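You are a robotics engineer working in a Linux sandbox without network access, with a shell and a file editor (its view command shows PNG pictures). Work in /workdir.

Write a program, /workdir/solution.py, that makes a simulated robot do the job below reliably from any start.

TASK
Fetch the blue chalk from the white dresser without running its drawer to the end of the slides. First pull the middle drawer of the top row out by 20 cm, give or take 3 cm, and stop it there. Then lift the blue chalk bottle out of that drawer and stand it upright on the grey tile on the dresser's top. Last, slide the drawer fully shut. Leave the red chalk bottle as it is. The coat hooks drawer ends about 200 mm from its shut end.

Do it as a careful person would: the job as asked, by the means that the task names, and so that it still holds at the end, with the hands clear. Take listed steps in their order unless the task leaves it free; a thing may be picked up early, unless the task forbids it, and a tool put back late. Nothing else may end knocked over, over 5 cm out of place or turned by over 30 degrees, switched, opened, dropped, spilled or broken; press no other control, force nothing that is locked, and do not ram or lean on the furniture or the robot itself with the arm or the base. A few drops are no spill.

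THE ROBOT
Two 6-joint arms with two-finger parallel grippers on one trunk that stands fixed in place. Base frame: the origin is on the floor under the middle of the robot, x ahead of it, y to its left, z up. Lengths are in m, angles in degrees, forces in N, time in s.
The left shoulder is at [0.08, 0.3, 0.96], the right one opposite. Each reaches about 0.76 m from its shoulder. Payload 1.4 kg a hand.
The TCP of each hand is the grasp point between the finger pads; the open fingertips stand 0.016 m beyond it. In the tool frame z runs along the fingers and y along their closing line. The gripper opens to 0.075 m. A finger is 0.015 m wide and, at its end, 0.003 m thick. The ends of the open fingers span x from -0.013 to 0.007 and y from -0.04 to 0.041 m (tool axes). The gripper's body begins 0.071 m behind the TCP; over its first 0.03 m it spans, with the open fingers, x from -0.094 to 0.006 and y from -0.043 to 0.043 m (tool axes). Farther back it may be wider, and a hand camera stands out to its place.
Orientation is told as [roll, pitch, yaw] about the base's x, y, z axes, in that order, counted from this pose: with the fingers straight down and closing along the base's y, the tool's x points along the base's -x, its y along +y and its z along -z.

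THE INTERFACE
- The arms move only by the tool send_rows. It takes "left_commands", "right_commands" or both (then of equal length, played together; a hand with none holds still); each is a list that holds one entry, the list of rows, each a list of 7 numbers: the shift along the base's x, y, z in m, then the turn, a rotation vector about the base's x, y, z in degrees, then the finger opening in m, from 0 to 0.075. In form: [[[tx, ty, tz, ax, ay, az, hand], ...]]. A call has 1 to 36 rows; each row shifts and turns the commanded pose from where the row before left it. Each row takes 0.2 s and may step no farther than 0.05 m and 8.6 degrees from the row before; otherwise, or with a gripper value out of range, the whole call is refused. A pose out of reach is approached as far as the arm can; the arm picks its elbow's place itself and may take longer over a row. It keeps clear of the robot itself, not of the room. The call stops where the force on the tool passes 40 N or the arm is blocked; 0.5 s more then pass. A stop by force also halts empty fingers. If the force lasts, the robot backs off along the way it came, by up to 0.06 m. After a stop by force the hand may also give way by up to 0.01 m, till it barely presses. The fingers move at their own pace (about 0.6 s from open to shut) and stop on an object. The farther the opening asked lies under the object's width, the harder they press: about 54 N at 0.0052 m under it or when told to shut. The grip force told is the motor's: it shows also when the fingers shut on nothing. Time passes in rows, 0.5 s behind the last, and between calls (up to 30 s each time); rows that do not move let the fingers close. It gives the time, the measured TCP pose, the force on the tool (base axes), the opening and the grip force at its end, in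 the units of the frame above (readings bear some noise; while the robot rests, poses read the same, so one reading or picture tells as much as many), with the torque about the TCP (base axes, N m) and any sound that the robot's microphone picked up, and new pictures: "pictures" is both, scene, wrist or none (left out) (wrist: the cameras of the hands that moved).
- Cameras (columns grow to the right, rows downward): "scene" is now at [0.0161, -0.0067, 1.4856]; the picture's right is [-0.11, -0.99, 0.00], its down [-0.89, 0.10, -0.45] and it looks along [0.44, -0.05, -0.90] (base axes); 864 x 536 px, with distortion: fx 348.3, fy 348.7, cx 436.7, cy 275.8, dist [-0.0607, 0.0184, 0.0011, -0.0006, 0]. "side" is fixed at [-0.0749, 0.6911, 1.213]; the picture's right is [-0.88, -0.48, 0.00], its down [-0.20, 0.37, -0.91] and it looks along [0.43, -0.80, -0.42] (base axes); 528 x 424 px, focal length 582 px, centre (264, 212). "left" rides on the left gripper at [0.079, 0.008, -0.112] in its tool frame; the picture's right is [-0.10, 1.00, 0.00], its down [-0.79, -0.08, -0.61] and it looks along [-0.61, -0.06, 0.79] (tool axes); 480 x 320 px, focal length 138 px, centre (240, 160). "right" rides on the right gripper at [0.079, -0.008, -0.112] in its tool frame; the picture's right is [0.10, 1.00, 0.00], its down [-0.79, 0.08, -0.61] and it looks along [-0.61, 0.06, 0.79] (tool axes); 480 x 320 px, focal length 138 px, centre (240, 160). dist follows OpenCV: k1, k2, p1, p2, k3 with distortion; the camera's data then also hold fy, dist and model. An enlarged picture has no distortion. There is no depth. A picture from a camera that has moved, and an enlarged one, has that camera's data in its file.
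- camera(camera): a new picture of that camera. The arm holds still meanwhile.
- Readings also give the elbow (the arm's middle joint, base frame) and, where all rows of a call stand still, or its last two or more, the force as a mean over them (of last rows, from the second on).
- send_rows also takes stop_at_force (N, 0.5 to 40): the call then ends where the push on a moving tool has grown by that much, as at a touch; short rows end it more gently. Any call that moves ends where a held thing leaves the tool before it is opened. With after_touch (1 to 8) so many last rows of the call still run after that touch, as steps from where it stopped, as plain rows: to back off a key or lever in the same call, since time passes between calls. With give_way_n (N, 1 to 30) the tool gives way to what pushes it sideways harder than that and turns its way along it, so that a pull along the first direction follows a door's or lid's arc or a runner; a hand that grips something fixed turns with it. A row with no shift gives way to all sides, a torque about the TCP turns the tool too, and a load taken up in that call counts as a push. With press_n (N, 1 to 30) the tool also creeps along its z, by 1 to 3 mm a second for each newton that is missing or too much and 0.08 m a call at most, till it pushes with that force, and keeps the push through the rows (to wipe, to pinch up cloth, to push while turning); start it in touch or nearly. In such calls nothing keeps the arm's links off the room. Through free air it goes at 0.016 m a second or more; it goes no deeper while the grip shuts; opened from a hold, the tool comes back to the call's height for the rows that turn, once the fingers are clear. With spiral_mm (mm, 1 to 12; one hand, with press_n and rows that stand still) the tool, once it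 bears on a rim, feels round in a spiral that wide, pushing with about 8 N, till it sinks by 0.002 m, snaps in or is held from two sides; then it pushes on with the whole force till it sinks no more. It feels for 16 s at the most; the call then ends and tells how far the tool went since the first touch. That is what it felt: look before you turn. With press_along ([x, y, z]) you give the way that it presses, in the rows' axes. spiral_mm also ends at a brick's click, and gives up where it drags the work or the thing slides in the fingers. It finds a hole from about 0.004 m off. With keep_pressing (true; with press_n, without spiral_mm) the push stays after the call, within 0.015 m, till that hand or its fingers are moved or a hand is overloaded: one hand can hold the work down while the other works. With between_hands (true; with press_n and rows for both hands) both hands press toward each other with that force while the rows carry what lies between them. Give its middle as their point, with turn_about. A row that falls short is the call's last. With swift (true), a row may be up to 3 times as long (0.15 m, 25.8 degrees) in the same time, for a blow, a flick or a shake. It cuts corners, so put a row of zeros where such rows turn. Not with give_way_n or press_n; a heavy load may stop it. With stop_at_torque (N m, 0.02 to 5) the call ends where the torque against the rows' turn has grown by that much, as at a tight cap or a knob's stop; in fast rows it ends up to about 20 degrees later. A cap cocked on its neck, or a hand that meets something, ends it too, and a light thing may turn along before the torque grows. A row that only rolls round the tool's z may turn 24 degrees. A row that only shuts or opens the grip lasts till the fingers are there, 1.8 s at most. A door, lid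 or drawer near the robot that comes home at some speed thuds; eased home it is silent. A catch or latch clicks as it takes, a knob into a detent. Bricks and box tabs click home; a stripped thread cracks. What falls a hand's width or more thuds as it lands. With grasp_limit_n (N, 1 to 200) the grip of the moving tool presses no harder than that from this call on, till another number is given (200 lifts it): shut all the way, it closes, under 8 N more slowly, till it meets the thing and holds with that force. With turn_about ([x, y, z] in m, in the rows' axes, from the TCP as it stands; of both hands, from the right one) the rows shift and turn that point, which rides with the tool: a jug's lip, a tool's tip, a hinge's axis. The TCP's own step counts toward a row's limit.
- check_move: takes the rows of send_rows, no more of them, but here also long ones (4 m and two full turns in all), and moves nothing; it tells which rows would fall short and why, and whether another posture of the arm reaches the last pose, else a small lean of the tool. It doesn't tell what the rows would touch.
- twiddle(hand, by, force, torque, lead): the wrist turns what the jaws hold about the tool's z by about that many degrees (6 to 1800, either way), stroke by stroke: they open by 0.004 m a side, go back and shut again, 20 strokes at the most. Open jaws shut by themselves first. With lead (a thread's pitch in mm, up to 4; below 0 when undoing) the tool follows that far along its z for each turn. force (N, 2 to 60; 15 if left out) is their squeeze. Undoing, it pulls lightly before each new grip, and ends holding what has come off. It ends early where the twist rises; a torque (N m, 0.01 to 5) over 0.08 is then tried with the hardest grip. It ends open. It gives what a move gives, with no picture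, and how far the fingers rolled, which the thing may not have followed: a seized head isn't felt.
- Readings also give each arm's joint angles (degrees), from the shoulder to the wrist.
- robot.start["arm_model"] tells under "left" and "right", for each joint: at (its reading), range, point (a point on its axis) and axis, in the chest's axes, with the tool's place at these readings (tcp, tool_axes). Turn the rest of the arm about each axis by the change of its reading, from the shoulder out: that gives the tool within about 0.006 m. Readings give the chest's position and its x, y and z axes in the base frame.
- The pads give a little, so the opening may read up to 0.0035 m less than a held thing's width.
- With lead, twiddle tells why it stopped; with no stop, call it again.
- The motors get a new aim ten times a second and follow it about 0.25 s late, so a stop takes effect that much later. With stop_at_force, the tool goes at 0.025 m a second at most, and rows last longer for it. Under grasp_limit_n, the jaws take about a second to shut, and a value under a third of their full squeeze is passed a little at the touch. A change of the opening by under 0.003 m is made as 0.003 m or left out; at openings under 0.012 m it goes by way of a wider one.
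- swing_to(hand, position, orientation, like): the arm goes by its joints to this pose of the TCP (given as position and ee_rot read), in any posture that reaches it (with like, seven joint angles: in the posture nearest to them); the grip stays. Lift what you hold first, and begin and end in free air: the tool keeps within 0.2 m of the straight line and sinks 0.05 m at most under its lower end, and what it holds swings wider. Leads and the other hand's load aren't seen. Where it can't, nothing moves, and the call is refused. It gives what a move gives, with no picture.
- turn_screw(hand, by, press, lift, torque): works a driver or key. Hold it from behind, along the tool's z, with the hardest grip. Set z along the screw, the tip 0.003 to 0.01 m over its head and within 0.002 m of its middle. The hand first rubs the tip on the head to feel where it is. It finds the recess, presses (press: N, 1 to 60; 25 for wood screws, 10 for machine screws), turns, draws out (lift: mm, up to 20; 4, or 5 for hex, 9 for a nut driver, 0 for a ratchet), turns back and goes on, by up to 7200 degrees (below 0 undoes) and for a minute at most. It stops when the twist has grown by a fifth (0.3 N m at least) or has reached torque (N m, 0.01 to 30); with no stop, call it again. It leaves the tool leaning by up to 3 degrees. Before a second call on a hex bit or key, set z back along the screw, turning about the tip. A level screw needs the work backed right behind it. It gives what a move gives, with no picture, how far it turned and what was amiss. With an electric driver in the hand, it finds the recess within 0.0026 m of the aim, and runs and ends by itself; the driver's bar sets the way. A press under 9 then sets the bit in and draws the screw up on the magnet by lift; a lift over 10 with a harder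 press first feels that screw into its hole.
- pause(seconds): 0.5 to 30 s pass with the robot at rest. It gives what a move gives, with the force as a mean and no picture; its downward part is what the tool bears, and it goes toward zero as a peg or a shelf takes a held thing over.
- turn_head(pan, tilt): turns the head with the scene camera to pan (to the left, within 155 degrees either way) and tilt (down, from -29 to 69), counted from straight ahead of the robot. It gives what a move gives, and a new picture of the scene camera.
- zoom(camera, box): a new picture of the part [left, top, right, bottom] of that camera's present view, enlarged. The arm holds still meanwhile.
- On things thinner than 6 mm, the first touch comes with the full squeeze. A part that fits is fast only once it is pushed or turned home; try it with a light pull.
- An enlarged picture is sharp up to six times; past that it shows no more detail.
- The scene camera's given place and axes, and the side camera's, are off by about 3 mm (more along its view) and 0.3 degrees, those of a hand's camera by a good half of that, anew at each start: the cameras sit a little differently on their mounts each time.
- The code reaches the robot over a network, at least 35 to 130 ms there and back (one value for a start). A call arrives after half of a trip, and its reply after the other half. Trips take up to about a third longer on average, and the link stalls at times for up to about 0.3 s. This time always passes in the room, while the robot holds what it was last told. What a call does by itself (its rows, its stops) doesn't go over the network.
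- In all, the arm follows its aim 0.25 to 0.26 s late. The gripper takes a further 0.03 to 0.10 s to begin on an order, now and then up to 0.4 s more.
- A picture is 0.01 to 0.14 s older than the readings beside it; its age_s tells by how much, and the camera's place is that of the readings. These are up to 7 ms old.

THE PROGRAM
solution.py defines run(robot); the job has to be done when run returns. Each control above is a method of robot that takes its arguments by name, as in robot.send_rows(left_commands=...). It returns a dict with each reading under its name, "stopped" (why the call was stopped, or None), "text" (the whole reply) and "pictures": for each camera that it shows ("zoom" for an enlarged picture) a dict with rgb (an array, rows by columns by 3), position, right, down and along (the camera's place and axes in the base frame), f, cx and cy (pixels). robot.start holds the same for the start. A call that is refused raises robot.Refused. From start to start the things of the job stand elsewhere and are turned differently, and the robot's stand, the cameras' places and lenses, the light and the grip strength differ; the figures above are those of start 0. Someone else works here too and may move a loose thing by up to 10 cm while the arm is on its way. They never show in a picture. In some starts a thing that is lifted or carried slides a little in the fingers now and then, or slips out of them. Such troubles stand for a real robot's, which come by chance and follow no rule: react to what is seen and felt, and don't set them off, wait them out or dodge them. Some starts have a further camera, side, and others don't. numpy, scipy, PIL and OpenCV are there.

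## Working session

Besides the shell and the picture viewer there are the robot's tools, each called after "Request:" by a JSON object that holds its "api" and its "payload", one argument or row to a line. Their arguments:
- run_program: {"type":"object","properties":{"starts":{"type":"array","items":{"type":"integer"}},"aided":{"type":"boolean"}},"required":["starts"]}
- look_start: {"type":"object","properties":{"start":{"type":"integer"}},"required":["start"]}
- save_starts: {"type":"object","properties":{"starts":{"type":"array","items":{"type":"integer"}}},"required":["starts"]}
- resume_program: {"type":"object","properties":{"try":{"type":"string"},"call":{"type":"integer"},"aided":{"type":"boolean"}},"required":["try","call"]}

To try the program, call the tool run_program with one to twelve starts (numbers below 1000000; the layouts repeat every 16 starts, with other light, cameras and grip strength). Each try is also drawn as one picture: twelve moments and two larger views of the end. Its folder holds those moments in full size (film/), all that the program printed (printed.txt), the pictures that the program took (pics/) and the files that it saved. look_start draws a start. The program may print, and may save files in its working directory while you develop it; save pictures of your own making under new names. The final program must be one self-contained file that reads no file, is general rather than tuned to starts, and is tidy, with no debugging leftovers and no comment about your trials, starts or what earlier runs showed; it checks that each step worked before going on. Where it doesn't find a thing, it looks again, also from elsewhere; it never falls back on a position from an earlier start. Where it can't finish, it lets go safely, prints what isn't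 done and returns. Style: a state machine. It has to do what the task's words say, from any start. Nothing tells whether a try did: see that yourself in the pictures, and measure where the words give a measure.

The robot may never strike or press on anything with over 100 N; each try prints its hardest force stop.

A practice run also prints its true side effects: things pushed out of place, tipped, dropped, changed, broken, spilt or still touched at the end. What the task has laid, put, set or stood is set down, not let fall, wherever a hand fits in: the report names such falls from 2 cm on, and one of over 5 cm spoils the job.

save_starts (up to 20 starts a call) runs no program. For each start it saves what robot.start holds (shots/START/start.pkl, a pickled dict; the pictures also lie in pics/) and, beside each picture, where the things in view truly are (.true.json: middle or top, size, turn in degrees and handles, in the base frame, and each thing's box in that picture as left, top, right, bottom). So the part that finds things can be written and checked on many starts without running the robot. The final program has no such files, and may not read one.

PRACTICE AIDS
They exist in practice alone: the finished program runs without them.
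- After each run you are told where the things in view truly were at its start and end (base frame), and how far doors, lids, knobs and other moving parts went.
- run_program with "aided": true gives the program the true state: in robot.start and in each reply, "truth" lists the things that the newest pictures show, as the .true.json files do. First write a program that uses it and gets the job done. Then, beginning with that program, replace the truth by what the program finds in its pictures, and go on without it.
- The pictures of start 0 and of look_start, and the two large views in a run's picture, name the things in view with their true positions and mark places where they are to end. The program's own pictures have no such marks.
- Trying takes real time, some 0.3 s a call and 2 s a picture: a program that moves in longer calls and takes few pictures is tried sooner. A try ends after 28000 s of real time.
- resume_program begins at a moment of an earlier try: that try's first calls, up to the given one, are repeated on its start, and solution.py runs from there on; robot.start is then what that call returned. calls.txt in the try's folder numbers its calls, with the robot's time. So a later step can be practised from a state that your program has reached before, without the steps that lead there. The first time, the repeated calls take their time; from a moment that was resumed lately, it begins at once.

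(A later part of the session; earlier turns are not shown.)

Request:
{"api": "run_program", "payload": {
  "starts": [100,101,102,103,104,105,106,107,108,109,110,111]
}}

```text
start 100: the program ran to its end; ended at 192 s after 135 calls; force stops 0; side effects: none; picture: runs/023_start100/film.png
truly, at the start (base frame, m): coat hooks drawer middle [0.697, 0.05, 0.645], slid to 0.0 (shut 0.0, open 0.32); floor tile middle [0.693, 0.251, 0.844], turned 119.0 degrees; wall tile middle [0.646, -0.43, 0.864], turned -91.0 degrees; wall tile middle [0.646, -0.428, 0.85], turned -89.0 degrees; wall tile middle [0.646, -0.431, 0.857], turned -91.0 degrees; wall tile middle [0.646, -0.429, 0.843], turned -90.0 degrees; paint tin middle [0.661, 0.471, 0.901], turned -92.0 degrees; wall tile middle [0.735, -0.431, 0.864], turned -89.0 degrees; wall tile middle [0.736, -0.429, 0.857], turned -94.0 degrees; wall tile middle [0.736, -0.428, 0.85], turned -87.0 degrees; wall tile middle [0.736, -0.432, 0.843], turned -94.0 degrees; bulbs drawer middle [0.697, -0.386, 0.645], slid to 0.0 (shut 0.0, open 0.32); wood filler tub middle [0.66, 0.612, 0.882], turned -88.0 degrees; chalk bottle middle [0.72, -0.034, 0.92], turned -90.0 degrees; paint tin middle [0.784, 0.47, 0.901], turned -86.0 degrees; rosettes drawer middle [0.697, 0.486, 0.645], slid to 0.0 (shut 0.0, open 0.32)
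truly, at the end (base frame, m): coat hooks drawer middle [0.697, 0.05, 0.645], slid to 0.0 (shut 0.0, open 0.32); chalk bottle middle [0.699, 0.251, 0.929], turned 120.0 degrees; floor tile middle [0.693, 0.251, 0.844], turned 119.0 degrees; wall tile middle [0.646, -0.43, 0.864], turned -91.0 degrees; wall tile middle [0.646, -0.431, 0.857], turned -91.0 degrees; wall tile middle [0.646, -0.428, 0.85], turned -89.0 degrees; paint tin middle [0.661, 0.471, 0.901], turned -92.0 degrees; wall tile middle [0.646, -0.429, 0.843], turned -90.0 degrees
truly, parts that move: coat hooks drawer slides from 0 (shut) to 320 (open) mm: 0 at the start, 0 to 207.4 on the way, 0 at the end; bulbs drawer slides from 0 (shut) to 320 (open) mm: 0 at the start, 0 to 0 on the way, 0 at the end; rosettes drawer slides from 0 (shut) to 320 (open) mm: 0 at the start, 0 to 0 on the way, 0 at the end; spare drawer slides from 0 (shut) to 320 (open) mm: 0 at the start, 0 to 0 on the way, 0 at the end
Done: the blue chalk stands on the tile and the drawer is shut.

start 101: the program ran to its end; ended at 257 s after 189 calls; force stops 0; side effects: none; picture: runs/023_start101/film.png
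truly, at the start (base frame, m): coat hooks drawer middle [0.697, 0.0, 0.645], slid to 0.0 (shut 0.0, open 0.32); floor tile middle [0.715, -0.122, 0.844], turned 163.0 degrees; paint tin middle [0.661, 0.421, 0.901], turned -92.0 degrees; wall tile middle [0.646, -0.478, 0.85], turned -89.0 degrees; wall tile middle [0.646, -0.48, 0.864], turned -91.0 degrees; wall tile middle [0.646, -0.481, 0.857], turned -91.0 degrees; wall tile middle [0.646, -0.479, 0.843], turned -90.0 degrees; chalk bottle middle [0.72, -0.362, 0.92], turned -90.0 degrees; wood filler tub middle [0.66, 0.562, 0.882], turned -88.0 degrees; wall tile middle [0.735, -0.481, 0.864], turned -89.0 degrees; paint tin middle [0.784, 0.42, 0.901], turned -86.0 degrees; rosettes drawer middle [0.697, 0.436, 0.645], slid to 0.0 (shut 0.0, open 0.32); bulbs drawer middle [0.697, -0.436, 0.645], slid to 0.0 (shut 0.0, open 0.32)
truly, at the end (base frame, m): coat hooks drawer middle [0.697, 0.0, 0.645], slid to -0.0 (shut 0.0, open 0.32); chalk bottle middle [0.724, -0.121, 0.929], turned 50.0 degrees; floor tile middle [0.715, -0.122, 0.844], turned 163.0 degrees; wall tile middle [0.646, -0.48, 0.864], turned -91.0 degrees; wall tile middle [0.646, -0.481, 0.857], turned -91.0 degrees; wall tile middle [0.646, -0.478, 0.85], turned -89.0 degrees; paint tin middle [0.661, 0.421, 0.901], turned -92.0 degrees; wall tile middle [0.646, -0.479, 0.843], turned -90.0 degrees; wood filler tub middle [0.66, 0.562, 0.882], turned -88.0 degrees
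truly, parts that move: coat hooks drawer slides from 0 (shut) to 320 (open) mm: 0 at the start, 0 to 210.7 on the way, -0 at the end; rosettes drawer slides from 0 (shut) to 320 (open) mm: 0 at the start, 0 to 0 on the way, 0 at the end; bulbs drawer slides from 0 (shut) to 320 (open) mm: 0 at the start, 0 to 0 on the way, 0 at the end; spare drawer slides from 0 (shut) to 320 (open) mm: 0 at the start, 0 to 0 on the way, 0 at the end
Done: the blue chalk stands on the tile and the drawer is shut.

start 102: the program ran to its end; ended at 262 s after 194 calls; force stops 0; side effects: none; picture: runs/023_start102/film.png
truly, at the start (base frame, m): coat hooks drawer middle [0.647, -0.05, 0.645], slid to 0.0 (shut 0.0, open 0.32); floor tile middle [0.74, 0.024, 0.844], turned -155.0 degrees; paint tin middle [0.611, 0.371, 0.901], turned -92.0 degrees; wood filler tub middle [0.61, 0.512, 0.882], turned -88.0 degrees; wall tile middle [0.596, -0.528, 0.85], turned -89.0 degrees; wall tile middle [0.596, -0.53, 0.864], turned -91.0 degrees; wall tile middle [0.596, -0.529, 0.843], turned -90.0 degrees; wall tile middle [0.596, -0.531, 0.857], turned -91.0 degrees; paint tin middle [0.734, 0.37, 0.901], turned -86.0 degrees; rosettes drawer middle [0.647, 0.386, 0.645], slid to 0.0 (shut 0.0, open 0.32); wall tile middle [0.685, -0.531, 0.864], turned -89.0 degrees; bulbs drawer middle [0.647, -0.486, 0.645], slid to 0.0 (shut 0.0, open 0.32); wood filler tub middle [0.729, 0.512, 0.882], turned -86.0 degrees
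truly, at the end (base frame, m): coat hooks drawer middle [0.647, -0.05, 0.645], slid to -0.0 (shut 0.0, open 0.32); chalk bottle middle [0.718, 0.035, 0.929], turned -38.0 degrees; floor tile middle [0.74, 0.024, 0.844], turned -155.0 degrees; wall tile middle [0.596, -0.53, 0.864], turned -91.0 degrees; wall tile middle [0.596, -0.531, 0.857], turned -91.0 degrees; wall tile middle [0.596, -0.528, 0.85], turned -89.0 degrees; wood filler tub middle [0.61, 0.512, 0.882], turned -88.0 degrees; wall tile middle [0.596, -0.529, 0.843], turned -90.0 degrees; paint tin middle [0.611, 0.371, 0.901], turned -92.0 degrees
truly, parts that move: coat hooks drawer slides from 0 (shut) to 320 (open) mm: 0 at the start, 0 to 214.2 on the way, -0 at the end; rosettes drawer slides from 0 (shut) to 320 (open) mm: 0 at the start, 0 to 0 on the way, 0 at the end; bulbs drawer slides from 0 (shut) to 320 (open) mm: 0 at the start, 0 to 0 on the way, 0 at the end; spare drawer slides from 0 (shut) to 320 (open) mm: 0 at the start, 0 to 0 on the way, 0 at the end
Done: the blue chalk stands on the tile and the drawer is shut.

start 103: the program ran to its end; ended at 187 s after 134 calls; force stops 0; side effects: none; picture: runs/023_start103/film.png
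truly, at the start (base frame, m): coat hooks drawer middle [0.747, -0.05, 0.645], slid to 0.0 (shut 0.0, open 0.32); floor tile middle [0.683, 0.035, 0.844], turned 24.0 degrees; paint tin middle [0.711, 0.371, 0.901], turned -92.0 degrees; wall tile middle [0.696, -0.528, 0.85], turned -89.0 degrees; wall tile middle [0.696, -0.53, 0.864], turned -91.0 degrees; chalk bottle middle [0.77, -0.23, 0.92], turned -90.0 degrees; wood filler tub middle [0.71, 0.512, 0.882], turned -88.0 degrees; wall tile middle [0.696, -0.529, 0.843], turned -90.0 degrees; wall tile middle [0.696, -0.531, 0.857], turned -91.0 degrees; rosettes drawer middle [0.747, 0.386, 0.645], slid to 0.0 (shut 0.0, open 0.32); paint tin middle [0.834, 0.37, 0.901], turned -86.0 degrees
truly, at the end (base frame, m): coat hooks drawer middle [0.747, -0.05, 0.645], slid to -0.0 (shut 0.0, open 0.32); chalk bottle middle [0.69, 0.035, 0.929], turned 7.0 degrees; floor tile middle [0.683, 0.035, 0.844], turned 24.0 degrees
truly, parts that move: coat hooks drawer slides from 0 (shut) to 320 (open) mm: 0 at the start, 0 to 211.9 on the way, -0 at the end; rosettes drawer slides from 0 (shut) to 320 (open) mm: 0 at the start, 0 to 0 on the way, 0 at the end; spare drawer slides from 0 (shut) to 320 (open) mm: 0 at the start, 0 to 0 on the way, 0 at the end
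Done: the blue chalk stands on the tile and the drawer is shut.

start 104: the program ran to its end; ended at 308 s after 210 calls; force stops 0; side effects: none; picture: runs/023_start104/film.png
truly, at the start (base frame, m): coat hooks drawer middle [0.697, 0.0, 0.645], slid to 0.0 (shut 0.0, open 0.32); floor tile middle [0.63, 0.049, 0.844], turned -98.0 degrees; chalk bottle middle [0.653, -0.22, 0.92], turned -90.0 degrees; paint tin middle [0.661, 0.421, 0.901], turned -92.0 degrees; wall tile middle [0.646, -0.478, 0.85], turned -89.0 degrees; wall tile middle [0.646, -0.48, 0.864], turned -91.0 degrees; wall tile middle [0.646, -0.481, 0.857], turned -91.0 degrees; wall tile middle [0.646, -0.479, 0.843], turned -90.0 degrees; wood filler tub middle [0.66, 0.562, 0.882], turned -88.0 degrees; wall tile middle [0.736, -0.479, 0.857], turned -94.0 degrees; wall tile middle [0.735, -0.481, 0.864], turned -89.0 degrees; wall tile middle [0.736, -0.478, 0.85], turned -87.0 degrees; wall tile middle [0.736, -0.482, 0.843], turned -94.0 degrees; paint tin middle [0.784, 0.42, 0.901], turned -86.0 degrees; bulbs drawer middle [0.697, -0.436, 0.645], slid to 0.0 (shut 0.0, open 0.32); rosettes drawer middle [0.697, 0.436, 0.645], slid to 0.0 (shut 0.0, open 0.32)
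truly, at the end (base frame, m): coat hooks drawer middle [0.697, 0.0, 0.645], slid to -0.0 (shut 0.0, open 0.32); chalk bottle middle [0.64, 0.048, 0.929], turned -86.0 degrees; floor tile middle [0.63, 0.049, 0.844], turned -98.0 degrees; wall tile middle [0.646, -0.48, 0.864], turned -91.0 degrees; wall tile middle [0.646, -0.481, 0.857], turned -91.0 degrees; wall tile middle [0.646, -0.478, 0.85], turned -89.0 degrees; paint tin middle [0.661, 0.421, 0.901], turned -92.0 degrees; wall tile middle [0.646, -0.479, 0.843], turned -90.0 degrees; wood filler tub middle [0.66, 0.562, 0.882], turned -88.0 degrees
truly, parts that move: coat hooks drawer slides from 0 (shut) to 320 (open) mm: 0 at the start, 0 to 208 on the way, -0 at the end; bulbs drawer slides from 0 (shut) to 320 (open) mm: 0 at the start, 0 to 0 on the way, 0 at the end; rosettes drawer slides from 0 (shut) to 320 (open) mm: 0 at the start, 0 to 0 on the way, 0 at the end; spare drawer slides from 0 (shut) to 320 (open) mm: 0 at the start, 0 to 0 on the way, 0 at the end
grasp: the right arm was stopped: it can go no farther
recover: the right arm was stopped: it can go no farther
Done: the blue chalk stands on the tile and the drawer is shut.

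start 105: the program ran to its end; ended at 263 s after 186 calls; force stops 0; side effects: none; picture: runs/023_start105/film.png
truly, at the start (base frame, m): coat hooks drawer middle [0.697, 0.0, 0.645], slid to 0.0 (shut 0.0, open 0.32); floor tile middle [0.766, 0.02, 0.844], turned 176.0 degrees; paint tin middle [0.661, 0.421, 0.901], turned -92.0 degrees; wall tile middle [0.646, -0.478, 0.85], turned -89.0 degrees; wall tile middle [0.646, -0.48, 0.864], turned -91.0 degrees; wall tile middle [0.646, -0.481, 0.857], turned -91.0 degrees; wall tile middle [0.646, -0.479, 0.843], turned -90.0 degrees; chalk bottle middle [0.72, -0.173, 0.92], turned -90.0 degrees; wood filler tub middle [0.66, 0.562, 0.882], turned -88.0 degrees; wall tile middle [0.736, -0.479, 0.857], turned -94.0 degrees; wall tile middle [0.735, -0.481, 0.864], turned -89.0 degrees; wall tile middle [0.736, -0.478, 0.85], turned -87.0 degrees; wall tile middle [0.736, -0.482, 0.843], turned -94.0 degrees; bulbs drawer middle [0.697, -0.436, 0.645], slid to 0.0 (shut 0.0, open 0.32); paint tin middle [0.784, 0.42, 0.901], turned -86.0 degrees; rosettes drawer middle [0.697, 0.436, 0.645], slid to 0.0 (shut 0.0, open 0.32)
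truly, at the end (base frame, m): coat hooks drawer middle [0.697, 0.0, 0.645], slid to -0.0 (shut 0.0, open 0.32); chalk bottle middle [0.751, 0.03, 0.929], turned 126.0 degrees; floor tile middle [0.766, 0.02, 0.844], turned 176.0 degrees; wall tile middle [0.646, -0.48, 0.864], turned -91.0 degrees; wall tile middle [0.646, -0.481, 0.857], turned -91.0 degrees; wall tile middle [0.646, -0.478, 0.85], turned -89.0 degrees; wall tile middle [0.646, -0.479, 0.843], turned -90.0 degrees; paint tin middle [0.661, 0.421, 0.901], turned -92.0 degrees; wood filler tub middle [0.66, 0.562, 0.882], turned -88.0 degrees
truly, parts that move: coat hooks drawer slides from 0 (shut) to 320 (open) mm: 0 at the start, 0 to 209.1 on the way, -0 at the end; bulbs drawer slides from 0 (shut) to 320 (open) mm: 0 at the start, 0 to 0 on the way, 0 at the end; rosettes drawer slides from 0 (shut) to 320 (open) mm: 0 at the start, 0 to 0 on the way, 0 at the end; spare drawer slides from 0 (shut) to 320 (open) mm: 0 at the start, 0 to 0 on the way, 0 at the end
carry: the right arm was stopped: it can go no farther
carry: the right arm was stopped: it can go no farther
Done: the blue chalk stands on the tile and the drawer is shut.

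start 106: the program ran to its end; ended at 285 s after 200 calls; force stops 0; side effects: none; picture: runs/023_start106/film.png
truly, at the start (base frame, m): coat hooks drawer middle [0.563, 0.493, 0.645], slid to 0.0 (shut 0.0, open 0.32); floor tile middle [0.654, 0.531, 0.844], turned 146.0 degrees; paint tin middle [0.241, 0.765, 0.901], turned -47.0 degrees; wood filler tub middle [0.14, 0.864, 0.882], turned -43.0 degrees; paint tin middle [0.328, 0.851, 0.901], turned -41.0 degrees; rosettes drawer middle [0.255, 0.801, 0.645], slid to 0.0 (shut 0.0, open 0.32); wood filler tub middle [0.225, 0.948, 0.882], turned -41.0 degrees
truly, at the end (base frame, m): coat hooks drawer middle [0.563, 0.493, 0.645], slid to -0.0 (shut 0.0, open 0.32); chalk bottle middle [0.657, 0.532, 0.929], turned -143.0 degrees; floor tile middle [0.654, 0.531, 0.844], turned 146.0 degrees; paint tin middle [0.241, 0.765, 0.901], turned -47.0 degrees; wood filler tub middle [0.14, 0.864, 0.882], turned -43.0 degrees; paint tin middle [0.328, 0.851, 0.901], turned -41.0 degrees; wood filler tub middle [0.225, 0.948, 0.882], turned -41.0 degrees; rosettes drawer middle [0.255, 0.801, 0.645], slid to 0.0 (shut 0.0, open 0.32)
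truly, parts that move: coat hooks drawer slides from 0 (shut) to 320 (open) mm: 0 at the start, 0 to 206.7 on the way, -0 at the end; rosettes drawer slides from 0 (shut) to 320 (open) mm: 0 at the start, 0 to 0 on the way, 0 at the end; spare drawer slides from 0 (shut) to 320 (open) mm: 0 at the start, 0 to 0 on the way, 0 at the end; bulbs drawer slides from 0 (shut) to 320 (open) mm: 0 at the start, 0 to 0 on the way, 0 at the end
Done: the blue chalk stands on the tile and the drawer is shut.

start 107: the program ran to its end; ended at 191 s after 135 calls; force stops 1, the hardest at 40 N; side effects: none; picture: runs/023_start107/film.png
truly, at the start (base frame, m): coat hooks drawer middle [0.747, -0.05, 0.645], slid to 0.0 (shut 0.0, open 0.32); floor tile middle [0.661, 0.132, 0.844], turned 114.0 degrees; paint tin middle [0.711, 0.371, 0.901], turned -92.0 degrees; wall tile middle [0.696, -0.528, 0.85], turned -89.0 degrees; wall tile middle [0.696, -0.53, 0.864], turned -91.0 degrees; wood filler tub middle [0.71, 0.512, 0.882], turned -88.0 degrees; wall tile middle [0.696, -0.529, 0.843], turned -90.0 degrees; wall tile middle [0.696, -0.531, 0.857], turned -91.0 degrees; rosettes drawer middle [0.747, 0.386, 0.645], slid to 0.0 (shut 0.0, open 0.32); chalk bottle middle [0.77, -0.08, 0.92], turned -90.0 degrees; paint tin middle [0.834, 0.37, 0.901], turned -86.0 degrees
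truly, at the end (base frame, m): coat hooks drawer middle [0.747, -0.05, 0.645], slid to 0.0 (shut 0.0, open 0.32); chalk bottle middle [0.668, 0.131, 0.929], turned -1.0 degrees; floor tile middle [0.661, 0.132, 0.844], turned 114.0 degrees
truly, parts that move: coat hooks drawer slides from 0 (shut) to 320 (open) mm: 0 at the start, 0 to 217.9 on the way, 0 at the end; rosettes drawer slides from 0 (shut) to 320 (open) mm: 0 at the start, 0 to 0 on the way, 0 at the end; spare drawer slides from 0 (shut) to 320 (open) mm: 0 at the start, 0 to 0 on the way, 0 at the end
Done: the blue chalk stands on the tile and the drawer is shut.

start 108: the program ran to its end; ended at 180 s after 129 calls; force stops 0; side effects: none; picture: runs/023_start108/film.png
truly, at the start (base frame, m): coat hooks drawer middle [0.747, 0.05, 0.645], slid to 0.0 (shut 0.0, open 0.32); floor tile middle [0.655, 0.222, 0.844], turned -79.0 degrees; wall tile middle [0.696, -0.43, 0.864], turned -91.0 degrees; wall tile middle [0.696, -0.428, 0.85], turned -89.0 degrees; wall tile middle [0.696, -0.431, 0.857], turned -91.0 degrees; wall tile middle [0.696, -0.429, 0.843], turned -90.0 degrees; paint tin middle [0.711, 0.471, 0.901], turned -92.0 degrees; wall tile middle [0.785, -0.431, 0.864], turned -89.0 degrees; wall tile middle [0.786, -0.429, 0.857], turned -94.0 degrees; wall tile middle [0.786, -0.428, 0.85], turned -87.0 degrees; wall tile middle [0.786, -0.432, 0.843], turned -94.0 degrees; chalk bottle middle [0.77, -0.125, 0.92], turned -90.0 degrees; bulbs drawer middle [0.747, -0.386, 0.645], slid to 0.0 (shut 0.0, open 0.32); wood filler tub middle [0.71, 0.612, 0.882], turned -88.0 degrees
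truly, at the end (base frame, m): coat hooks drawer middle [0.747, 0.05, 0.645], slid to -0.0 (shut 0.0, open 0.32); chalk bottle middle [0.665, 0.222, 0.929], turned 20.0 degrees; floor tile middle [0.655, 0.222, 0.844], turned -79.0 degrees
truly, parts that move: coat hooks drawer slides from 0 (shut) to 320 (open) mm: 0 at the start, 0 to 214.7 on the way, -0 at the end; bulbs drawer slides from 0 (shut) to 320 (open) mm: 0 at the start, 0 to 0 on the way, 0 at the end; spare drawer slides from 0 (shut) to 320 (open) mm: 0 at the start, 0 to 0 on the way, 0 at the end; rosettes drawer slides from 0 (shut) to 320 (open) mm: 0 at the start, 0 to 0 on the way, 0 at the end
Done: the blue chalk stands on the tile and the drawer is shut.

start 109: the program ran to its end; ended at 320 s after 223 calls; force stops 0; side effects: none; picture: runs/023_start109/film.png
truly, at the start (base frame, m): coat hooks drawer middle [0.647, -0.05, 0.645], slid to 0.0 (shut 0.0, open 0.32); floor tile middle [0.62, -0.051, 0.844], turned 53.0 degrees; paint tin middle [0.611, 0.371, 0.901], turned -92.0 degrees; chalk bottle middle [0.67, -0.23, 0.92], turned -90.0 degrees; wood filler tub middle [0.61, 0.512, 0.882], turned -88.0 degrees; wall tile middle [0.596, -0.528, 0.85], turned -89.0 degrees; wall tile middle [0.596, -0.53, 0.864], turned -91.0 degrees; wall tile middle [0.596, -0.529, 0.843], turned -90.0 degrees; wall tile middle [0.596, -0.531, 0.857], turned -91.0 degrees; paint tin middle [0.734, 0.37, 0.901], turned -86.0 degrees; rosettes drawer middle [0.647, 0.386, 0.645], slid to 0.0 (shut 0.0, open 0.32); wall tile middle [0.685, -0.531, 0.864], turned -89.0 degrees; wood filler tub middle [0.729, 0.512, 0.882], turned -86.0 degrees; bulbs drawer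 middle [0.647, -0.486, 0.645], slid to 0.0 (shut 0.0, open 0.32)
truly, at the end (base frame, m): coat hooks drawer middle [0.647, -0.05, 0.645], slid to 0.0 (shut 0.0, open 0.32); chalk bottle middle [0.638, -0.051, 0.929], turned -55.0 degrees; floor tile middle [0.62, -0.051, 0.844], turned 53.0 degrees; paint tin middle [0.611, 0.371, 0.901], turned -92.0 degrees; wall tile middle [0.596, -0.53, 0.864], turned -91.0 degrees; wall tile middle [0.596, -0.531, 0.857], turned -91.0 degrees; wall tile middle [0.596, -0.528, 0.85], turned -89.0 degrees; wood filler tub middle [0.61, 0.512, 0.882], turned -88.0 degrees; wall tile middle [0.596, -0.529, 0.843], turned -90.0 degrees
truly, parts that move: coat hooks drawer slides from 0 (shut) to 320 (open) mm: 0 at the start, 0 to 212.8 on the way, 0 at the end; rosettes drawer slides from 0 (shut) to 320 (open) mm: 0 at the start, 0 to 0 on the way, 0 at the end; bulbs drawer slides from 0 (shut) to 320 (open) mm: 0 at the start, 0 to 0 on the way, 0 at the end; spare drawer slides from 0 (shut) to 320 (open) mm: 0 at the start, 0 to 0 on the way, 0 at the end
Done: the blue chalk stands on the tile and the drawer is shut.

start 110: the program ran to its end; ended at 247 s after 178 calls; force stops 0; side effects: none; picture: runs/023_start110/film.png
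truly, at the start (base frame, m): coat hooks drawer middle [0.747, -0.05, 0.645], slid to 0.0 (shut 0.0, open 0.32); floor tile middle [0.751, -0.083, 0.844], turned 101.0 degrees; paint tin middle [0.711, 0.371, 0.901], turned -92.0 degrees; chalk bottle middle [0.77, -0.306, 0.92], turned -90.0 degrees; wall tile middle [0.696, -0.528, 0.85], turned -89.0 degrees; wall tile middle [0.696, -0.53, 0.864], turned -91.0 degrees; wall tile middle [0.696, -0.529, 0.843], turned -90.0 degrees; wall tile middle [0.696, -0.531, 0.857], turned -91.0 degrees; wood filler tub middle [0.71, 0.512, 0.882], turned -88.0 degrees; rosettes drawer middle [0.747, 0.386, 0.645], slid to 0.0 (shut 0.0, open 0.32); paint tin middle [0.834, 0.37, 0.901], turned -86.0 degrees
truly, at the end (base frame, m): coat hooks drawer middle [0.747, -0.05, 0.645], slid to -0.0 (shut 0.0, open 0.32); chalk bottle middle [0.748, -0.084, 0.929], turned -22.0 degrees; floor tile middle [0.751, -0.083, 0.844], turned 101.0 degrees
truly, parts that move: coat hooks drawer slides from 0 (shut) to 320 (open) mm: 0 at the start, 0 to 215.9 on the way, -0 at the end; rosettes drawer slides from 0 (shut) to 320 (open) mm: 0 at the start, 0 to 0 on the way, 0 at the end; spare drawer slides from 0 (shut) to 320 (open) mm: 0 at the start, 0 to 0 on the way, 0 at the end
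Done: the blue chalk stands on the tile and the drawer is shut.

start 111: the program ran to its end; ended at 342 s after 248 calls; force stops 0; side effects: none; picture: runs/023_start111/film.png
truly, at the start (base frame, m): coat hooks drawer middle [0.647, 0.0, 0.645], slid to 0.0 (shut 0.0, open 0.32); floor tile middle [0.741, -0.009, 0.844], turned -113.0 degrees; paint tin middle [0.611, 0.421, 0.901], turned -92.0 degrees; wall tile middle [0.596, -0.48, 0.864], turned -91.0 degrees; wall tile middle [0.596, -0.478, 0.85], turned -89.0 degrees; wall tile middle [0.596, -0.481, 0.857], turned -91.0 degrees; wall tile middle [0.596, -0.479, 0.843], turned -90.0 degrees; wood filler tub middle [0.61, 0.562, 0.882], turned -88.0 degrees; wall tile middle [0.686, -0.479, 0.857], turned -94.0 degrees; wall tile middle [0.685, -0.481, 0.864], turned -89.0 degrees; wall tile middle [0.686, -0.478, 0.85], turned -87.0 degrees; wall tile middle [0.686, -0.482, 0.843], turned -94.0 degrees; paint tin middle [0.734, 0.42, 0.901], turned -86.0 degrees; bulbs drawer middle [0.647, -0.436, 0.645], slid to 0.0 (shut 0.0, open 0.32); rosettes drawer middle [0.647, 0.436, 0.645], slid to 0.0 (shut 0.0, open 0.32); wood filler tub middle [0.729, 0.562, 0.882], turned -86.0 degrees
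truly, at the end (base frame, m): coat hooks drawer middle [0.647, 0.0, 0.645], slid to -0.0 (shut 0.0, open 0.32); chalk bottle middle [0.739, -0.01, 0.929], turned -152.0 degrees; floor tile middle [0.741, -0.009, 0.844], turned -113.0 degrees; paint tin middle [0.611, 0.421, 0.901], turned -92.0 degrees; wall tile middle [0.596, -0.48, 0.864], turned -91.0 degrees; wall tile middle [0.596, -0.481, 0.857], turned -91.0 degrees; wall tile middle [0.596, -0.478, 0.85], turned -89.0 degrees; wall tile middle [0.596, -0.479, 0.843], turned -90.0 degrees; wood filler tub middle [0.61, 0.562, 0.882], turned -88.0 degrees
truly, parts that move: coat hooks drawer slides from 0 (shut) to 320 (open) mm: 0 at the start, 0 to 213.8 on the way, -0 at the end; bulbs drawer slides from 0 (shut) to 320 (open) mm: 0 at the start, 0 to 0 on the way, 0 at the end; rosettes drawer slides from 0 (shut) to 320 (open) mm: 0 at the start, 0 to 0 on the way, 0 at the end; spare drawer slides from 0 (shut) to 320 (open) mm: 0 at the start, 0 to 0 on the way, 0 at the end
Done: the blue chalk stands on the tile and the drawer is shut.
```

```bash
cd /workdir && md5sum solution.py && wc -l solution.py && ls runs | tail -20 && for s in 104 105 107; do echo "== $s"; cat runs/023_start$s/printed.txt; grep -n -i -E "stop|farther|force" runs/023_start$s/calls.txt | head -20; done
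```

```text
55aef6af67859463d2a0e2439a3b5bbe  solution.py
1553 solution.py
021_start40
021_start42
021_start58
021_start71
021_start74
022_start0
022_start12
022_start5
023_start100
023_start101
023_start102
023_start103
023_start104
023_start105
023_start106
023_start107
023_start108
023_start109
023_start110
023_start111
== 104
grasp: the right arm was stopped: it can go no farther
recover: the right arm was stopped: it can go no farther
Done: the blue chalk stands on the tile and the drawer is shut.
== 105
carry: the right arm was stopped: it can go no farther
carry: the right arm was stopped: it can go no farther
Done: the blue chalk stands on the tile and the drawer is shut.
== 107
Done: the blue chalk stands on the tile and the drawer is shut.
```

```bash
cd /workdir && cat src/50_job.py
```

```text
# --------------------------------------------------------------------------- the job

class Job:
    """The state machine. Each state does one step, checks it and returns the next state."""

    def __init__(self, robot):
        self.setbacks = (Trouble, robot.Refused, ValueError)  # the last comes from a fit that has no solution
        self.hands = [Hand(robot, name) for name in ("left", "right")]
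        self.eyes = Eyes(robot, self.hands)
        self.room = self.planner = None
        self.ahead = 0.0  # the head's pan toward the dresser
        self.bottle = None  # where it was last seen or stood
        self.held = None  # the bottle in the tool's frame, while it is carried
        self.hold = None  # the grip that a hand is at, or is about to reach
        self.way_in = None  # the path to that grip, till the fingers have it
        self.source = None  # the grip that the bottle was taken with
        self.mark = OPEN_WISHED  # how far the drawer is to stand out
        self.drag = MOST_DRAG  # the force that it takes to slide the drawer
        self.by_edge = False  # whether the drawer is taken by its front's edge
        self.failed_holds = []
        self.opened = self.delivered = self.shut = False
        self.visits = Counter()

    def run(self):
        state = self.find_dresser
        while state:
            self.visits[state] += 1
            if self.visits[state] > MOST_VISITS:
                print(f"Too many attempts at: {state.__name__}.")
                return self.give_up()
            try:
                state = state()
            except self.setbacks as trouble:
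                print(f"{state.__name__}: {trouble}")
                state = self.recover

    # ---- states: the dresser and its drawer

    def find_dresser(self):
        """Find the dresser, draw the arms aside and measure where the shut handle is."""
        for hand in self.hands:
            p, axes = hand.read()
            hand.glide(hand.arm.base + 0.25 * unit((p - hand.arm.base) * [1, 1, 0]), axes, 0.03)
        self.room = find_dresser(self.eyes.scene)
        for pan in (0, 35, -35, 70, -70):
            self.room = self.room or find_dresser(self.eyes.look(pan))
        if not self.room:
            raise Trouble("no dresser in sight")
        for hand in self.hands:
            self.park(hand)
        self.ahead = bearing(self.room.origin)
        self.room = find_dresser(self.eyes.look(self.ahead)) or self.room
        self.room.origin = self.see_handle() * [1, 1, 0]
        return self.grip_drawer

    def grip_drawer(self):
        """Take the handle; or the front's upper edge, where the robot's plate leaves little room at the handle."""
        room = self.room
        hands = self.nearest_first()
        if self.delivered:
            self.by_edge = room.opening > HALF_SHUT + 0.02 and self.handle_hold(hands[0])[1] < 0.02
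        else:
            self.by_edge = room.opening > HALF_SHUT - 0.02
        holds = [self.edge_hold(hand) if self.by_edge else self.handle_hold(hand)[0] for hand in hands]
        hold, path = self.approach(holds, np.c_[room.bar(), np.full(9, BAR_RADIUS)])
        hand = hold.hand
        self.home_in(hold, path, self.sight_handle, (0.12, STANDOFF, 0.03))
        hand.set_grip(0.0, grasp_limit_n=200)
        if abs(hand.width() - (FRONT_INSIDE - FRONT if self.by_edge else 2 * BAR_RADIUS)) > 0.006:
            raise Trouble("the fingers missed the drawer")
        self.way_in, self.failed_holds = None, []
        return self.push_shut if self.delivered and not self.by_edge else self.slide

    def slide(self):
        """Slide the drawer to its mark, or as far as the robot's plate lets the hand go."""
        hand, room = self.hold.hand, self.room
        mark = HALF_SHUT if self.delivered else self.mark
        tilts = np.arange(0, -26, -2.0) if self.by_edge else np.arange(35, 10, -2.0)
        zero = room.opening + hand.read()[0] @ room.inward
        for _ in range(12):
            before, force = room.opening, abs(hand.force() @ room.inward)
            room.opening = zero - (hand.read()[0] + ARM_STRETCH * hand.force()) @ room.inward
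            moved = abs(room.opening - before) > 0.01
            stuck = not moved and force > self.drag + STUCK_FORCE
            if moved or stuck:
                self.drag = force
            if stuck or abs(mark - room.opening) < 0.003 or hand.width() < BAR_RADIUS:
                break
            aim = hand.aim[0] - room.inward * np.clip(mark - room.opening, -0.04, 0.04)
            axes = next((axes for axes in self.off_plate(hand, aim, tilts) if hand.can_aim(aim, axes)), None)
            if axes is None or not hand.glide(aim, axes, 0.008):
                break
        return self.leave_drawer

    def push_shut(self):
        """Slide the drawer in, ease it home and press till it gives no further."""
        hand, room = self.hold.hand, self.room
        zero, pressed = room.opening + hand.read()[0] @ room.inward, 0.0
        for _ in range(40):
            before = room.opening
            stride = np.clip(room.opening - 0.015, 0.005, 0.04)
            axes = next(iter(self.off_plate(hand, hand.read()[0], np.arange(45, 10, -2.0))), self.hold.axes)
            if not hand.glide(hand.aim[0] + room.inward * stride, axes, 0.008 if stride > 0.01 else 0.001):
                break
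            room.opening = zero - hand.read()[0] @ room.inward
            pressed = pressed + stride if before - room.opening < 0.45 * stride and room.opening < 0.03 else 0.0
            if pressed > 0.004 + 0.01 * self.visits[self.push_shut] or -hand.force() @ room.inward > MOST_PUSH:
                break
        room.opening = max(room.opening, 0.0)
        return self.leave_drawer

    def leave_drawer(self):
        """Stop pulling or pushing, then let go."""
        hand = self.hold.hand
        self.hold = self.edge_hold(hand) if self.by_edge else self.handle_hold(hand)[0]
        hand.glide(hand.read()[0], self.hold.axes @ hand.error[1].T, 0.008)
        self.back_out()
        return self.check_drawer

    def check_drawer(self):
        """Measure how far the drawer stands out, and take it again if that is wrong."""
        room = self.room
        room.opening = (room.origin - self.see_handle()) @ room.inward
        self.shut = room.opening < SHUT_WITHIN * np.clip(self.visits[self.push_shut], 1, 3)
        if self.delivered:
            return self.survey if self.shut else self.grip_drawer
        least = self.mark - 0.01 if self.visits[self.slide] < 3 and not self.opened else OPEN_LEAST
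        if not least <= room.opening <= OPEN_MOST:
            return self.grip_drawer
        self.opened = True
        return self.survey

    # ---- states: the bottle

    def survey(self):
        """Look for the bottle, the tile and what stands near; decide what is left to do."""
        room = self.room
        bottle = tile = None
        for aside in GLANCES:
            if not (bottle and tile):
                self.eyes.look(self.ahead + aside)
                bottle = bottle or self.see_bottle()
                tile = tile or self.see_tile(bottle)
        self.bottle, room.tile = bottle, tile
        if tile is None or (bottle is None and self.shut):
            raise Trouble("the tile or the bottle is not in sight")
        if bottle is None or not (bottle.upright() or bottle.foot[2] > TOP_UNDER):
            self.delivered = False
            return self.search_drawer
        wanted = BOTTLE_RADIUS if self.visits[self.set_down] < 3 else BOTTLE_RADIUS / 2
        self.delivered = bottle.upright() and bottle.foot[2] > TOP_UNDER and tile.margin(bottle.foot) > wanted
        if self.delivered:
            return self.finish if self.shut else self.grip_drawer
        return self.grasp

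    def search_drawer(self):
        """Look into the drawer from above with a hand's camera, which takes its bearings from the handle."""
        room = self.room
        hand = self.nearest_first()[self.visits[self.search_drawer] % 3 == 0]
        axes = bar_jaws(room.yaw, 20.0, hand.side)
        self.travel(hand, room.world([0.02 - room.opening, 0.03 * hand.side, TOP_Z + 0.06]), axes)
        motion = self.sight_handle(hand)
        if motion:
            hand.correct(*undone(motion))
        self.travel(hand, room.world([0.15 - room.opening, 0.03 * hand.side, TOP_Z + 0.06]), axes)
        view = self.eyes.close_up(room.inside(FLOOR_Z), 0.02, hand)
        self.bottle = view and find_bottle(view, room, FLOOR_Z)
        self.park(hand)
        if self.bottle is None:
            raise Trouble("the blue bottle is not in sight")
        return self.grasp

    def grasp(self):
        """Take the bottle; if no grip reaches it, first pull the drawer a little farther, within its range."""
        room, bottle = self.room, self.bottle
        self.planner = Planner(self.hands, room)
        holds = self.planner.grasps(bottle)
        if not holds and bottle.foot[2] < TOP_UNDER and room.opening < OPEN_MOST - 0.01:
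            self.mark = min(room.opening + 0.01, OPEN_MOST - 0.004)
            return self.grip_drawer
        hold, path = self.approach(holds, bottle.spheres())
        hand = hold.hand
        self.home_in(hold, path, self.sight_bottle, (0.18, 0.11, STANDOFF, 0.03))
        hand.set_grip(0.0, grasp_limit_n=BOTTLE_SQUEEZE)
        if abs(hand.width() - 2 * BOTTLE_RADIUS) > 0.007:
            raise Trouble("the fingers missed the bottle")
        self.held, self.source = bottle.in_tool(*hand.pose()), hold
        self.bottle, self.way_in, self.failed_holds = None, None, []
        return self.carry

    def carry(self):
        """Take the bottle to just above the best place for it."""
        hand, held = self.hold.hand, self.held
        checker = self.checker(hand, load=held.spheres())
        p, axes = hand.pose()
        lifted = checker.roomier(p + 0.008 * UP, axes)
        for hold in self.planner.places(hand, held)[:12] + [self.source]:
            path = checker.route(lifted, checker.over(hold))
            if path:
                break
        else:
            raise Trouble("no way to a place for the bottle")
        hand.settle(*lifted, 0.005)
        hand.track(path)
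        self.hold = hold
        return self.line_up

    def line_up(self):
        """Before the bottle goes down, see how it sits in the fingers and whether the tile is still there."""
        hand, room, held = self.hold.hand, self.room, self.held
        spot = held.in_base(self.hold.p, self.hold.axes).foot
        self.see_held()
        if spot[2] > FLOOR_Z + 0.1:
            self.eyes.look(self.ahead)
            tile = self.see_tile(self.held.in_base(*hand.pose()))
            if tile and np.linalg.norm(tile.middle - room.tile.middle) > 0.02:
                room.tile = tile
                self.planner = Planner(self.hands, room)
                return self.carry
            expected = self.held.in_base(*hand.pose())
            view = self.eyes.close_up(expected.body(), 0.035)
            motion = view and match_bottle(view, expected, expected.foot, PLACE_DOUBT)
            if motion:
                hand.correct(*motion)
        axes = turned(self.hold.axes, least_turn(self.hold.axes @ self.held.axis, UP))
        self.hold = self.hold._replace(p=spot - axes @ self.held.foot, axes=axes)
        return self.set_down

    def set_down(self):
        """Lower the bottle till it bears, let go and back out."""
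        hand, p, axes = self.hold[:3]
        hand.settle(*self.checker(hand).over(self.hold), 0.004)
        hand.steer(p[None] + 0.018 * UP, axes[None], 0.006)
        hand.steer(p[None] + 0.012 * UP, axes[None], 0.006)
        if not hand.touch_down(0.05):
            raise Trouble("the bottle found no footing")
        hand.correct(UP * (p + axes @ self.held.foot - self.held.in_base(*hand.pose()).foot), np.eye(3))
        self.note_release()
        self.back_out()
        return self.survey

    # ---- states: the end

    def recover(self):
        """After trouble: go on carrying a bottle that is still held; else clear the way and look again."""
        if self.room is None or self.visits[self.grip_drawer] == 0:
            return self.find_dresser
        if self.held:
            if self.hold.hand.width() > BOTTLE_RADIUS:
                return self.carry
            self.note_release()
        if self.hold:
            self.failed_holds.append(self.hold)
            self.back_out()
        for hand in self.hands:
            self.park(hand)
        return self.check_drawer

    def finish(self):
        print("Done: the blue chalk stands on the tile and the drawer is shut.")

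    def give_up(self):
        """Stand a held bottle on what lies below it, let go, and tell what is left to do."""
        try:
            if self.held and (self.hold.hand.width() < BOTTLE_RADIUS or self.hold.hand.touch_down(0.35)):
                self.note_release()
            if self.hold and not self.held:
                self.back_out()
        except self.setbacks as trouble:
            print(f"give_up: {trouble}")
        steps = [("pull the drawer out by 20 cm", self.opened), ("stand the blue chalk on the tile", self.delivered),
                 ("shut the drawer", self.delivered and self.shut), ("check the result", False)]
        print("Not done: " + "; ".join(step for step, done in steps if not done) + ".")

    # ---- looking

    def see_handle(self):
        """The middle of the drawer's handle, from a close view of the head's camera."""
        room = self.room
        for aside in GLANCES:
            rough = rough_opening(self.eyes.look(self.ahead + aside), room)
            opening = room.opening if rough is None else rough
            view, middle = self.eyes.close_up(room.bar(opening), 0.06), room.handle(opening)
            motion = view and match_handle(view, room, opening, middle, [0.03, 0.03] + [1e-4] * 4)
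            if motion:
                return motion[0] + motion[1] @ middle
        raise Trouble("the handle is not in sight")

    def see_tile(self, bottle):
        covers = [hand.spheres() for hand in self.hands] + ([bottle.spheres()] if bottle else [])
        return survey_top(self.eyes.scene, self.room, np.vstack(covers) + [0, 0, 0, 0.02])

    def see_bottle(self):
        """The bottle, from close views of the places where it may be; None if the head doesn't see it."""
        room, scene = self.room, self.eyes.scene
        places = [(FLOOR_Z, room.inside(FRONT_TOP), 0.01)] * (not self.shut)
        places += [(TOP_Z, scene.at_height(scene.rays([patch.mean(axis=0)]), TOP_Z + 0.06), 0.13)
                   for patch in blue_over(scene, room, TOP_Z)[:4]]
        if self.bottle and self.bottle.foot[2] > FLOOR_Z + 0.1:
            places.insert(0, (TOP_Z, self.bottle.body(), 0.08))
        for floor, points, margin in places:
            view = self.eyes.close_up(points, margin)
            bottle = view and find_bottle(view, room, floor)
            if bottle and floor == TOP_Z and room.tile and room.tile.margin(bottle.foot) > 0:
                return find_bottle(view, room, TILE_Z) or bottle
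            if bottle:
                return bottle
        return None

    def sight_handle(self, hand):
        """The motion that takes the handle to where it seems to be for a hand's camera; or None."""
        view = self.eyes.close_up(self.room.bar(), 0.035, hand)
        return view and match_handle(view, self.room, self.room.opening, hand.wrist(), HAND_DOUBT)

    def sight_bottle(self, hand):
        """The motion that takes the bottle to where it seems to be for a hand's camera; or None."""
        view = self.eyes.close_up(self.bottle.body(), 0.035, hand)
        return view and match_bottle(view, self.bottle, hand.wrist(), HAND_DOUBT)

    def see_held(self):
        """Measure how far the bottle has slid between the pads, and whether it has clearly turned there."""
        hand, held = self.hold.hand, self.held
        p, axes = hand.pose()
        view = self.eyes.close_up(held.in_base(p, axes).body(), 0.02, hand)
        if view:
            view.position, view.axes = (view.position - p) @ axes, view.axes @ axes
        motion = view and match_bottle(view, held, np.zeros(3), SEAT_DOUBT)
        if motion:
            seen = held.in_base(*motion)
            slid = Bottle(held.at((seen.foot - held.foot) @ held.axis), held.axis)
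            self.held = slid if seen.axis @ held.axis > np.cos(CLEAR_TURN) else seen

    # ---- moving

    def nearest_first(self):
        """The hands, by their distance from the drawer."""
        handle = self.room.handle(self.room.opening)
        return sorted(self.hands, key=lambda hand: np.linalg.norm(hand.arm.base - handle) + 0.01 * hand.side)

    def checker(self, hand, things=None, load=None):
        others = [other.spheres() for other in self.hands if other is not hand] + ([] if things is None else [things])
        return Checker(hand.arm, self.room, hand.grip if load is None else hand.width(), np.vstack(others), load)

    def off_plate(self, hand, p, tilts):
        """The tool's axes on the drawer, for those tilts that keep hand and wrist off the robot's plate."""
        axes = bar_jaws(self.room.yaw, tilts, hand.side) @ hand.error[1].T
        _, centres, radii = self.checker(hand).spheres(p, axes)
        return axes[(box_distance(*np.moveaxis(centres, -1, 0), *PLATE_BOX) - radii).min(axis=1) > 0.004]

    def handle_hold(self, hand):
        """The hold on the handle that has most room between plate and drawer; and that room."""
        room = self.room
        bar, tilts = room.handle(room.opening), np.arange(35, 9, -1.0)
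        axes, ways = bar_jaws(room.yaw, tilts, hand.side), -leaning(room.yaw, tilts - 6)
        on_way = bar + np.multiply.outer(np.linspace(0, STANDOFF, 5), ways)
        checker = Checker(hand.arm, room, AROUND_BAR)
        checker.balls = checker.balls[checker.balls[:, 2] < -0.03]  # the fingertips have the same room at any tilt
        gap = checker.margins(on_way, np.repeat([axes], 5, axis=0))[1].min(axis=0)
        best = np.argmax(np.minimum(gap, 0.03))
        return Hold(hand, bar + 0.002 * axes[best, :, 2], axes[best], ways[best], AROUND_BAR), gap[best]

    def edge_hold(self, hand):
        room = self.room
        p = room.world([(FRONT + FRONT_INSIDE) / 2 - room.opening, 0, FRONT_TOP - 0.022])
        return Hold(hand, p, bar_jaws(room.yaw, 0.0, hand.side), UP, AROUND_BOTTLE)

    def approach(self, holds, thing):
        """A hold and the path to it, past the thing's spheres: the first with room enough, else the roomiest."""
        tried, found = list(self.failed_holds), []
        for hold in holds:
            hand, before = hold.hand, (hold.p + STANDOFF * hold.way, hold.axes)
            if any(alike(hold, other) for other in tried) or hand.arm.solve(hold.p, hold.axes)[0] < 0:
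                continue
            tried.append(hold)
            if hand.grip != hold.opening:
                hand.set_grip(hold.opening)
            route = self.checker(hand, thing).route(hand.pose(), before)
            last = self.checker(hand).straight(before, (hold.p, hold.axes))
            if route:
                found.append((hold, Path(*(np.concatenate(parts) for parts in zip(route, last)))))
                if route.gap.min() > min(ROOM_ENOUGH, last.gap.min() - 0.003):
                    return found[-1]
            if len(tried) > len(self.failed_holds) + 5:
                break
        if not found:
            self.failed_holds = []
            raise Trouble("no clear way for the hand")
        return max(found, key=lambda entry: entry[1].gap.min())

    def home_in(self, hold, path, sight, distances):
        """Follow a path to a hold; at these distances from it, sight tells where the thing shows."""
        hand, run, at = hold.hand, path_run(path.p, path.axes), 0
        self.hold, self.way_in = hold, path
        for distance in distances:
            stop = np.searchsorted(run, run[-1] - distance - 1e-4)
            hand.track(path, at, stop)
            at, motion = stop, sight(hand)
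            if motion is None and distance == STANDOFF:
                raise Trouble("the thing is not where it was")
            if motion:
                shift, turn = undone(motion)
                if np.linalg.norm(shift + turn @ hand.pose()[0] - hand.read()[0]) > MOST_OFF:
                    raise Trouble("the thing has been moved")
                hand.correct(shift, turn)
            hand.settle(path.p[at], path.axes[at], 0.002 + 0.03 * distance)
        hand.track(path, at)
        hand.settle(hold.p, hold.axes, 0.003)

    def note_release(self):
        """The bottle is no longer carried; expect it on what lies below."""
        self.bottle, self.held = Bottle(self.room.below(self.held.in_base(*self.hold.hand.pose()).foot), UP), None

    def back_out(self):
        """Open the fingers, leave the hold the way that it was reached, and park."""
        (hand, p, _, way, opening), path = self.hold, self.way_in
        self.hold = self.way_in = None
        hand.set_grip(opening)
        if path:
            reached = 1 + np.argmin(np.linalg.norm(path.p[1:] - hand.pose()[0], axis=1))
            hand.track(Path(*(part[reached::-1] for part in path)))
        elif np.linalg.norm(hand.pose()[0] - p) < STANDOFF:
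            hand.draw_back(STANDOFF * way)
        self.park(hand)

    def travel(self, hand, p, axes):
        """Take an empty hand through free air to a pose."""
        things = [np.c_[self.room.bar(), np.full(9, BAR_RADIUS)]] + ([self.bottle.spheres()] if self.bottle else [])
        checker = self.checker(hand, np.vstack(things))
        path = checker.route(checker.roomier(*hand.pose()), (p, axes))
        if path is None:
            raise Trouble(f"no clear way for the {hand.name} hand")
        hand.track(path)

    def park(self, hand):
        """Put the hand beside the robot, where it hides nothing."""
        azimuth = hand.side * np.clip(hand.side * self.room.yaw + 40, 25, 100)
        p = hand.arm.base + 0.24 * level(azimuth)
        if np.linalg.norm(hand.pose()[0] - p) > 0.04:
            self.travel(hand, p, level_jaws(azimuth, 10.0))
        hand.start_afresh()


def run(robot):
    Job(robot).run()
```

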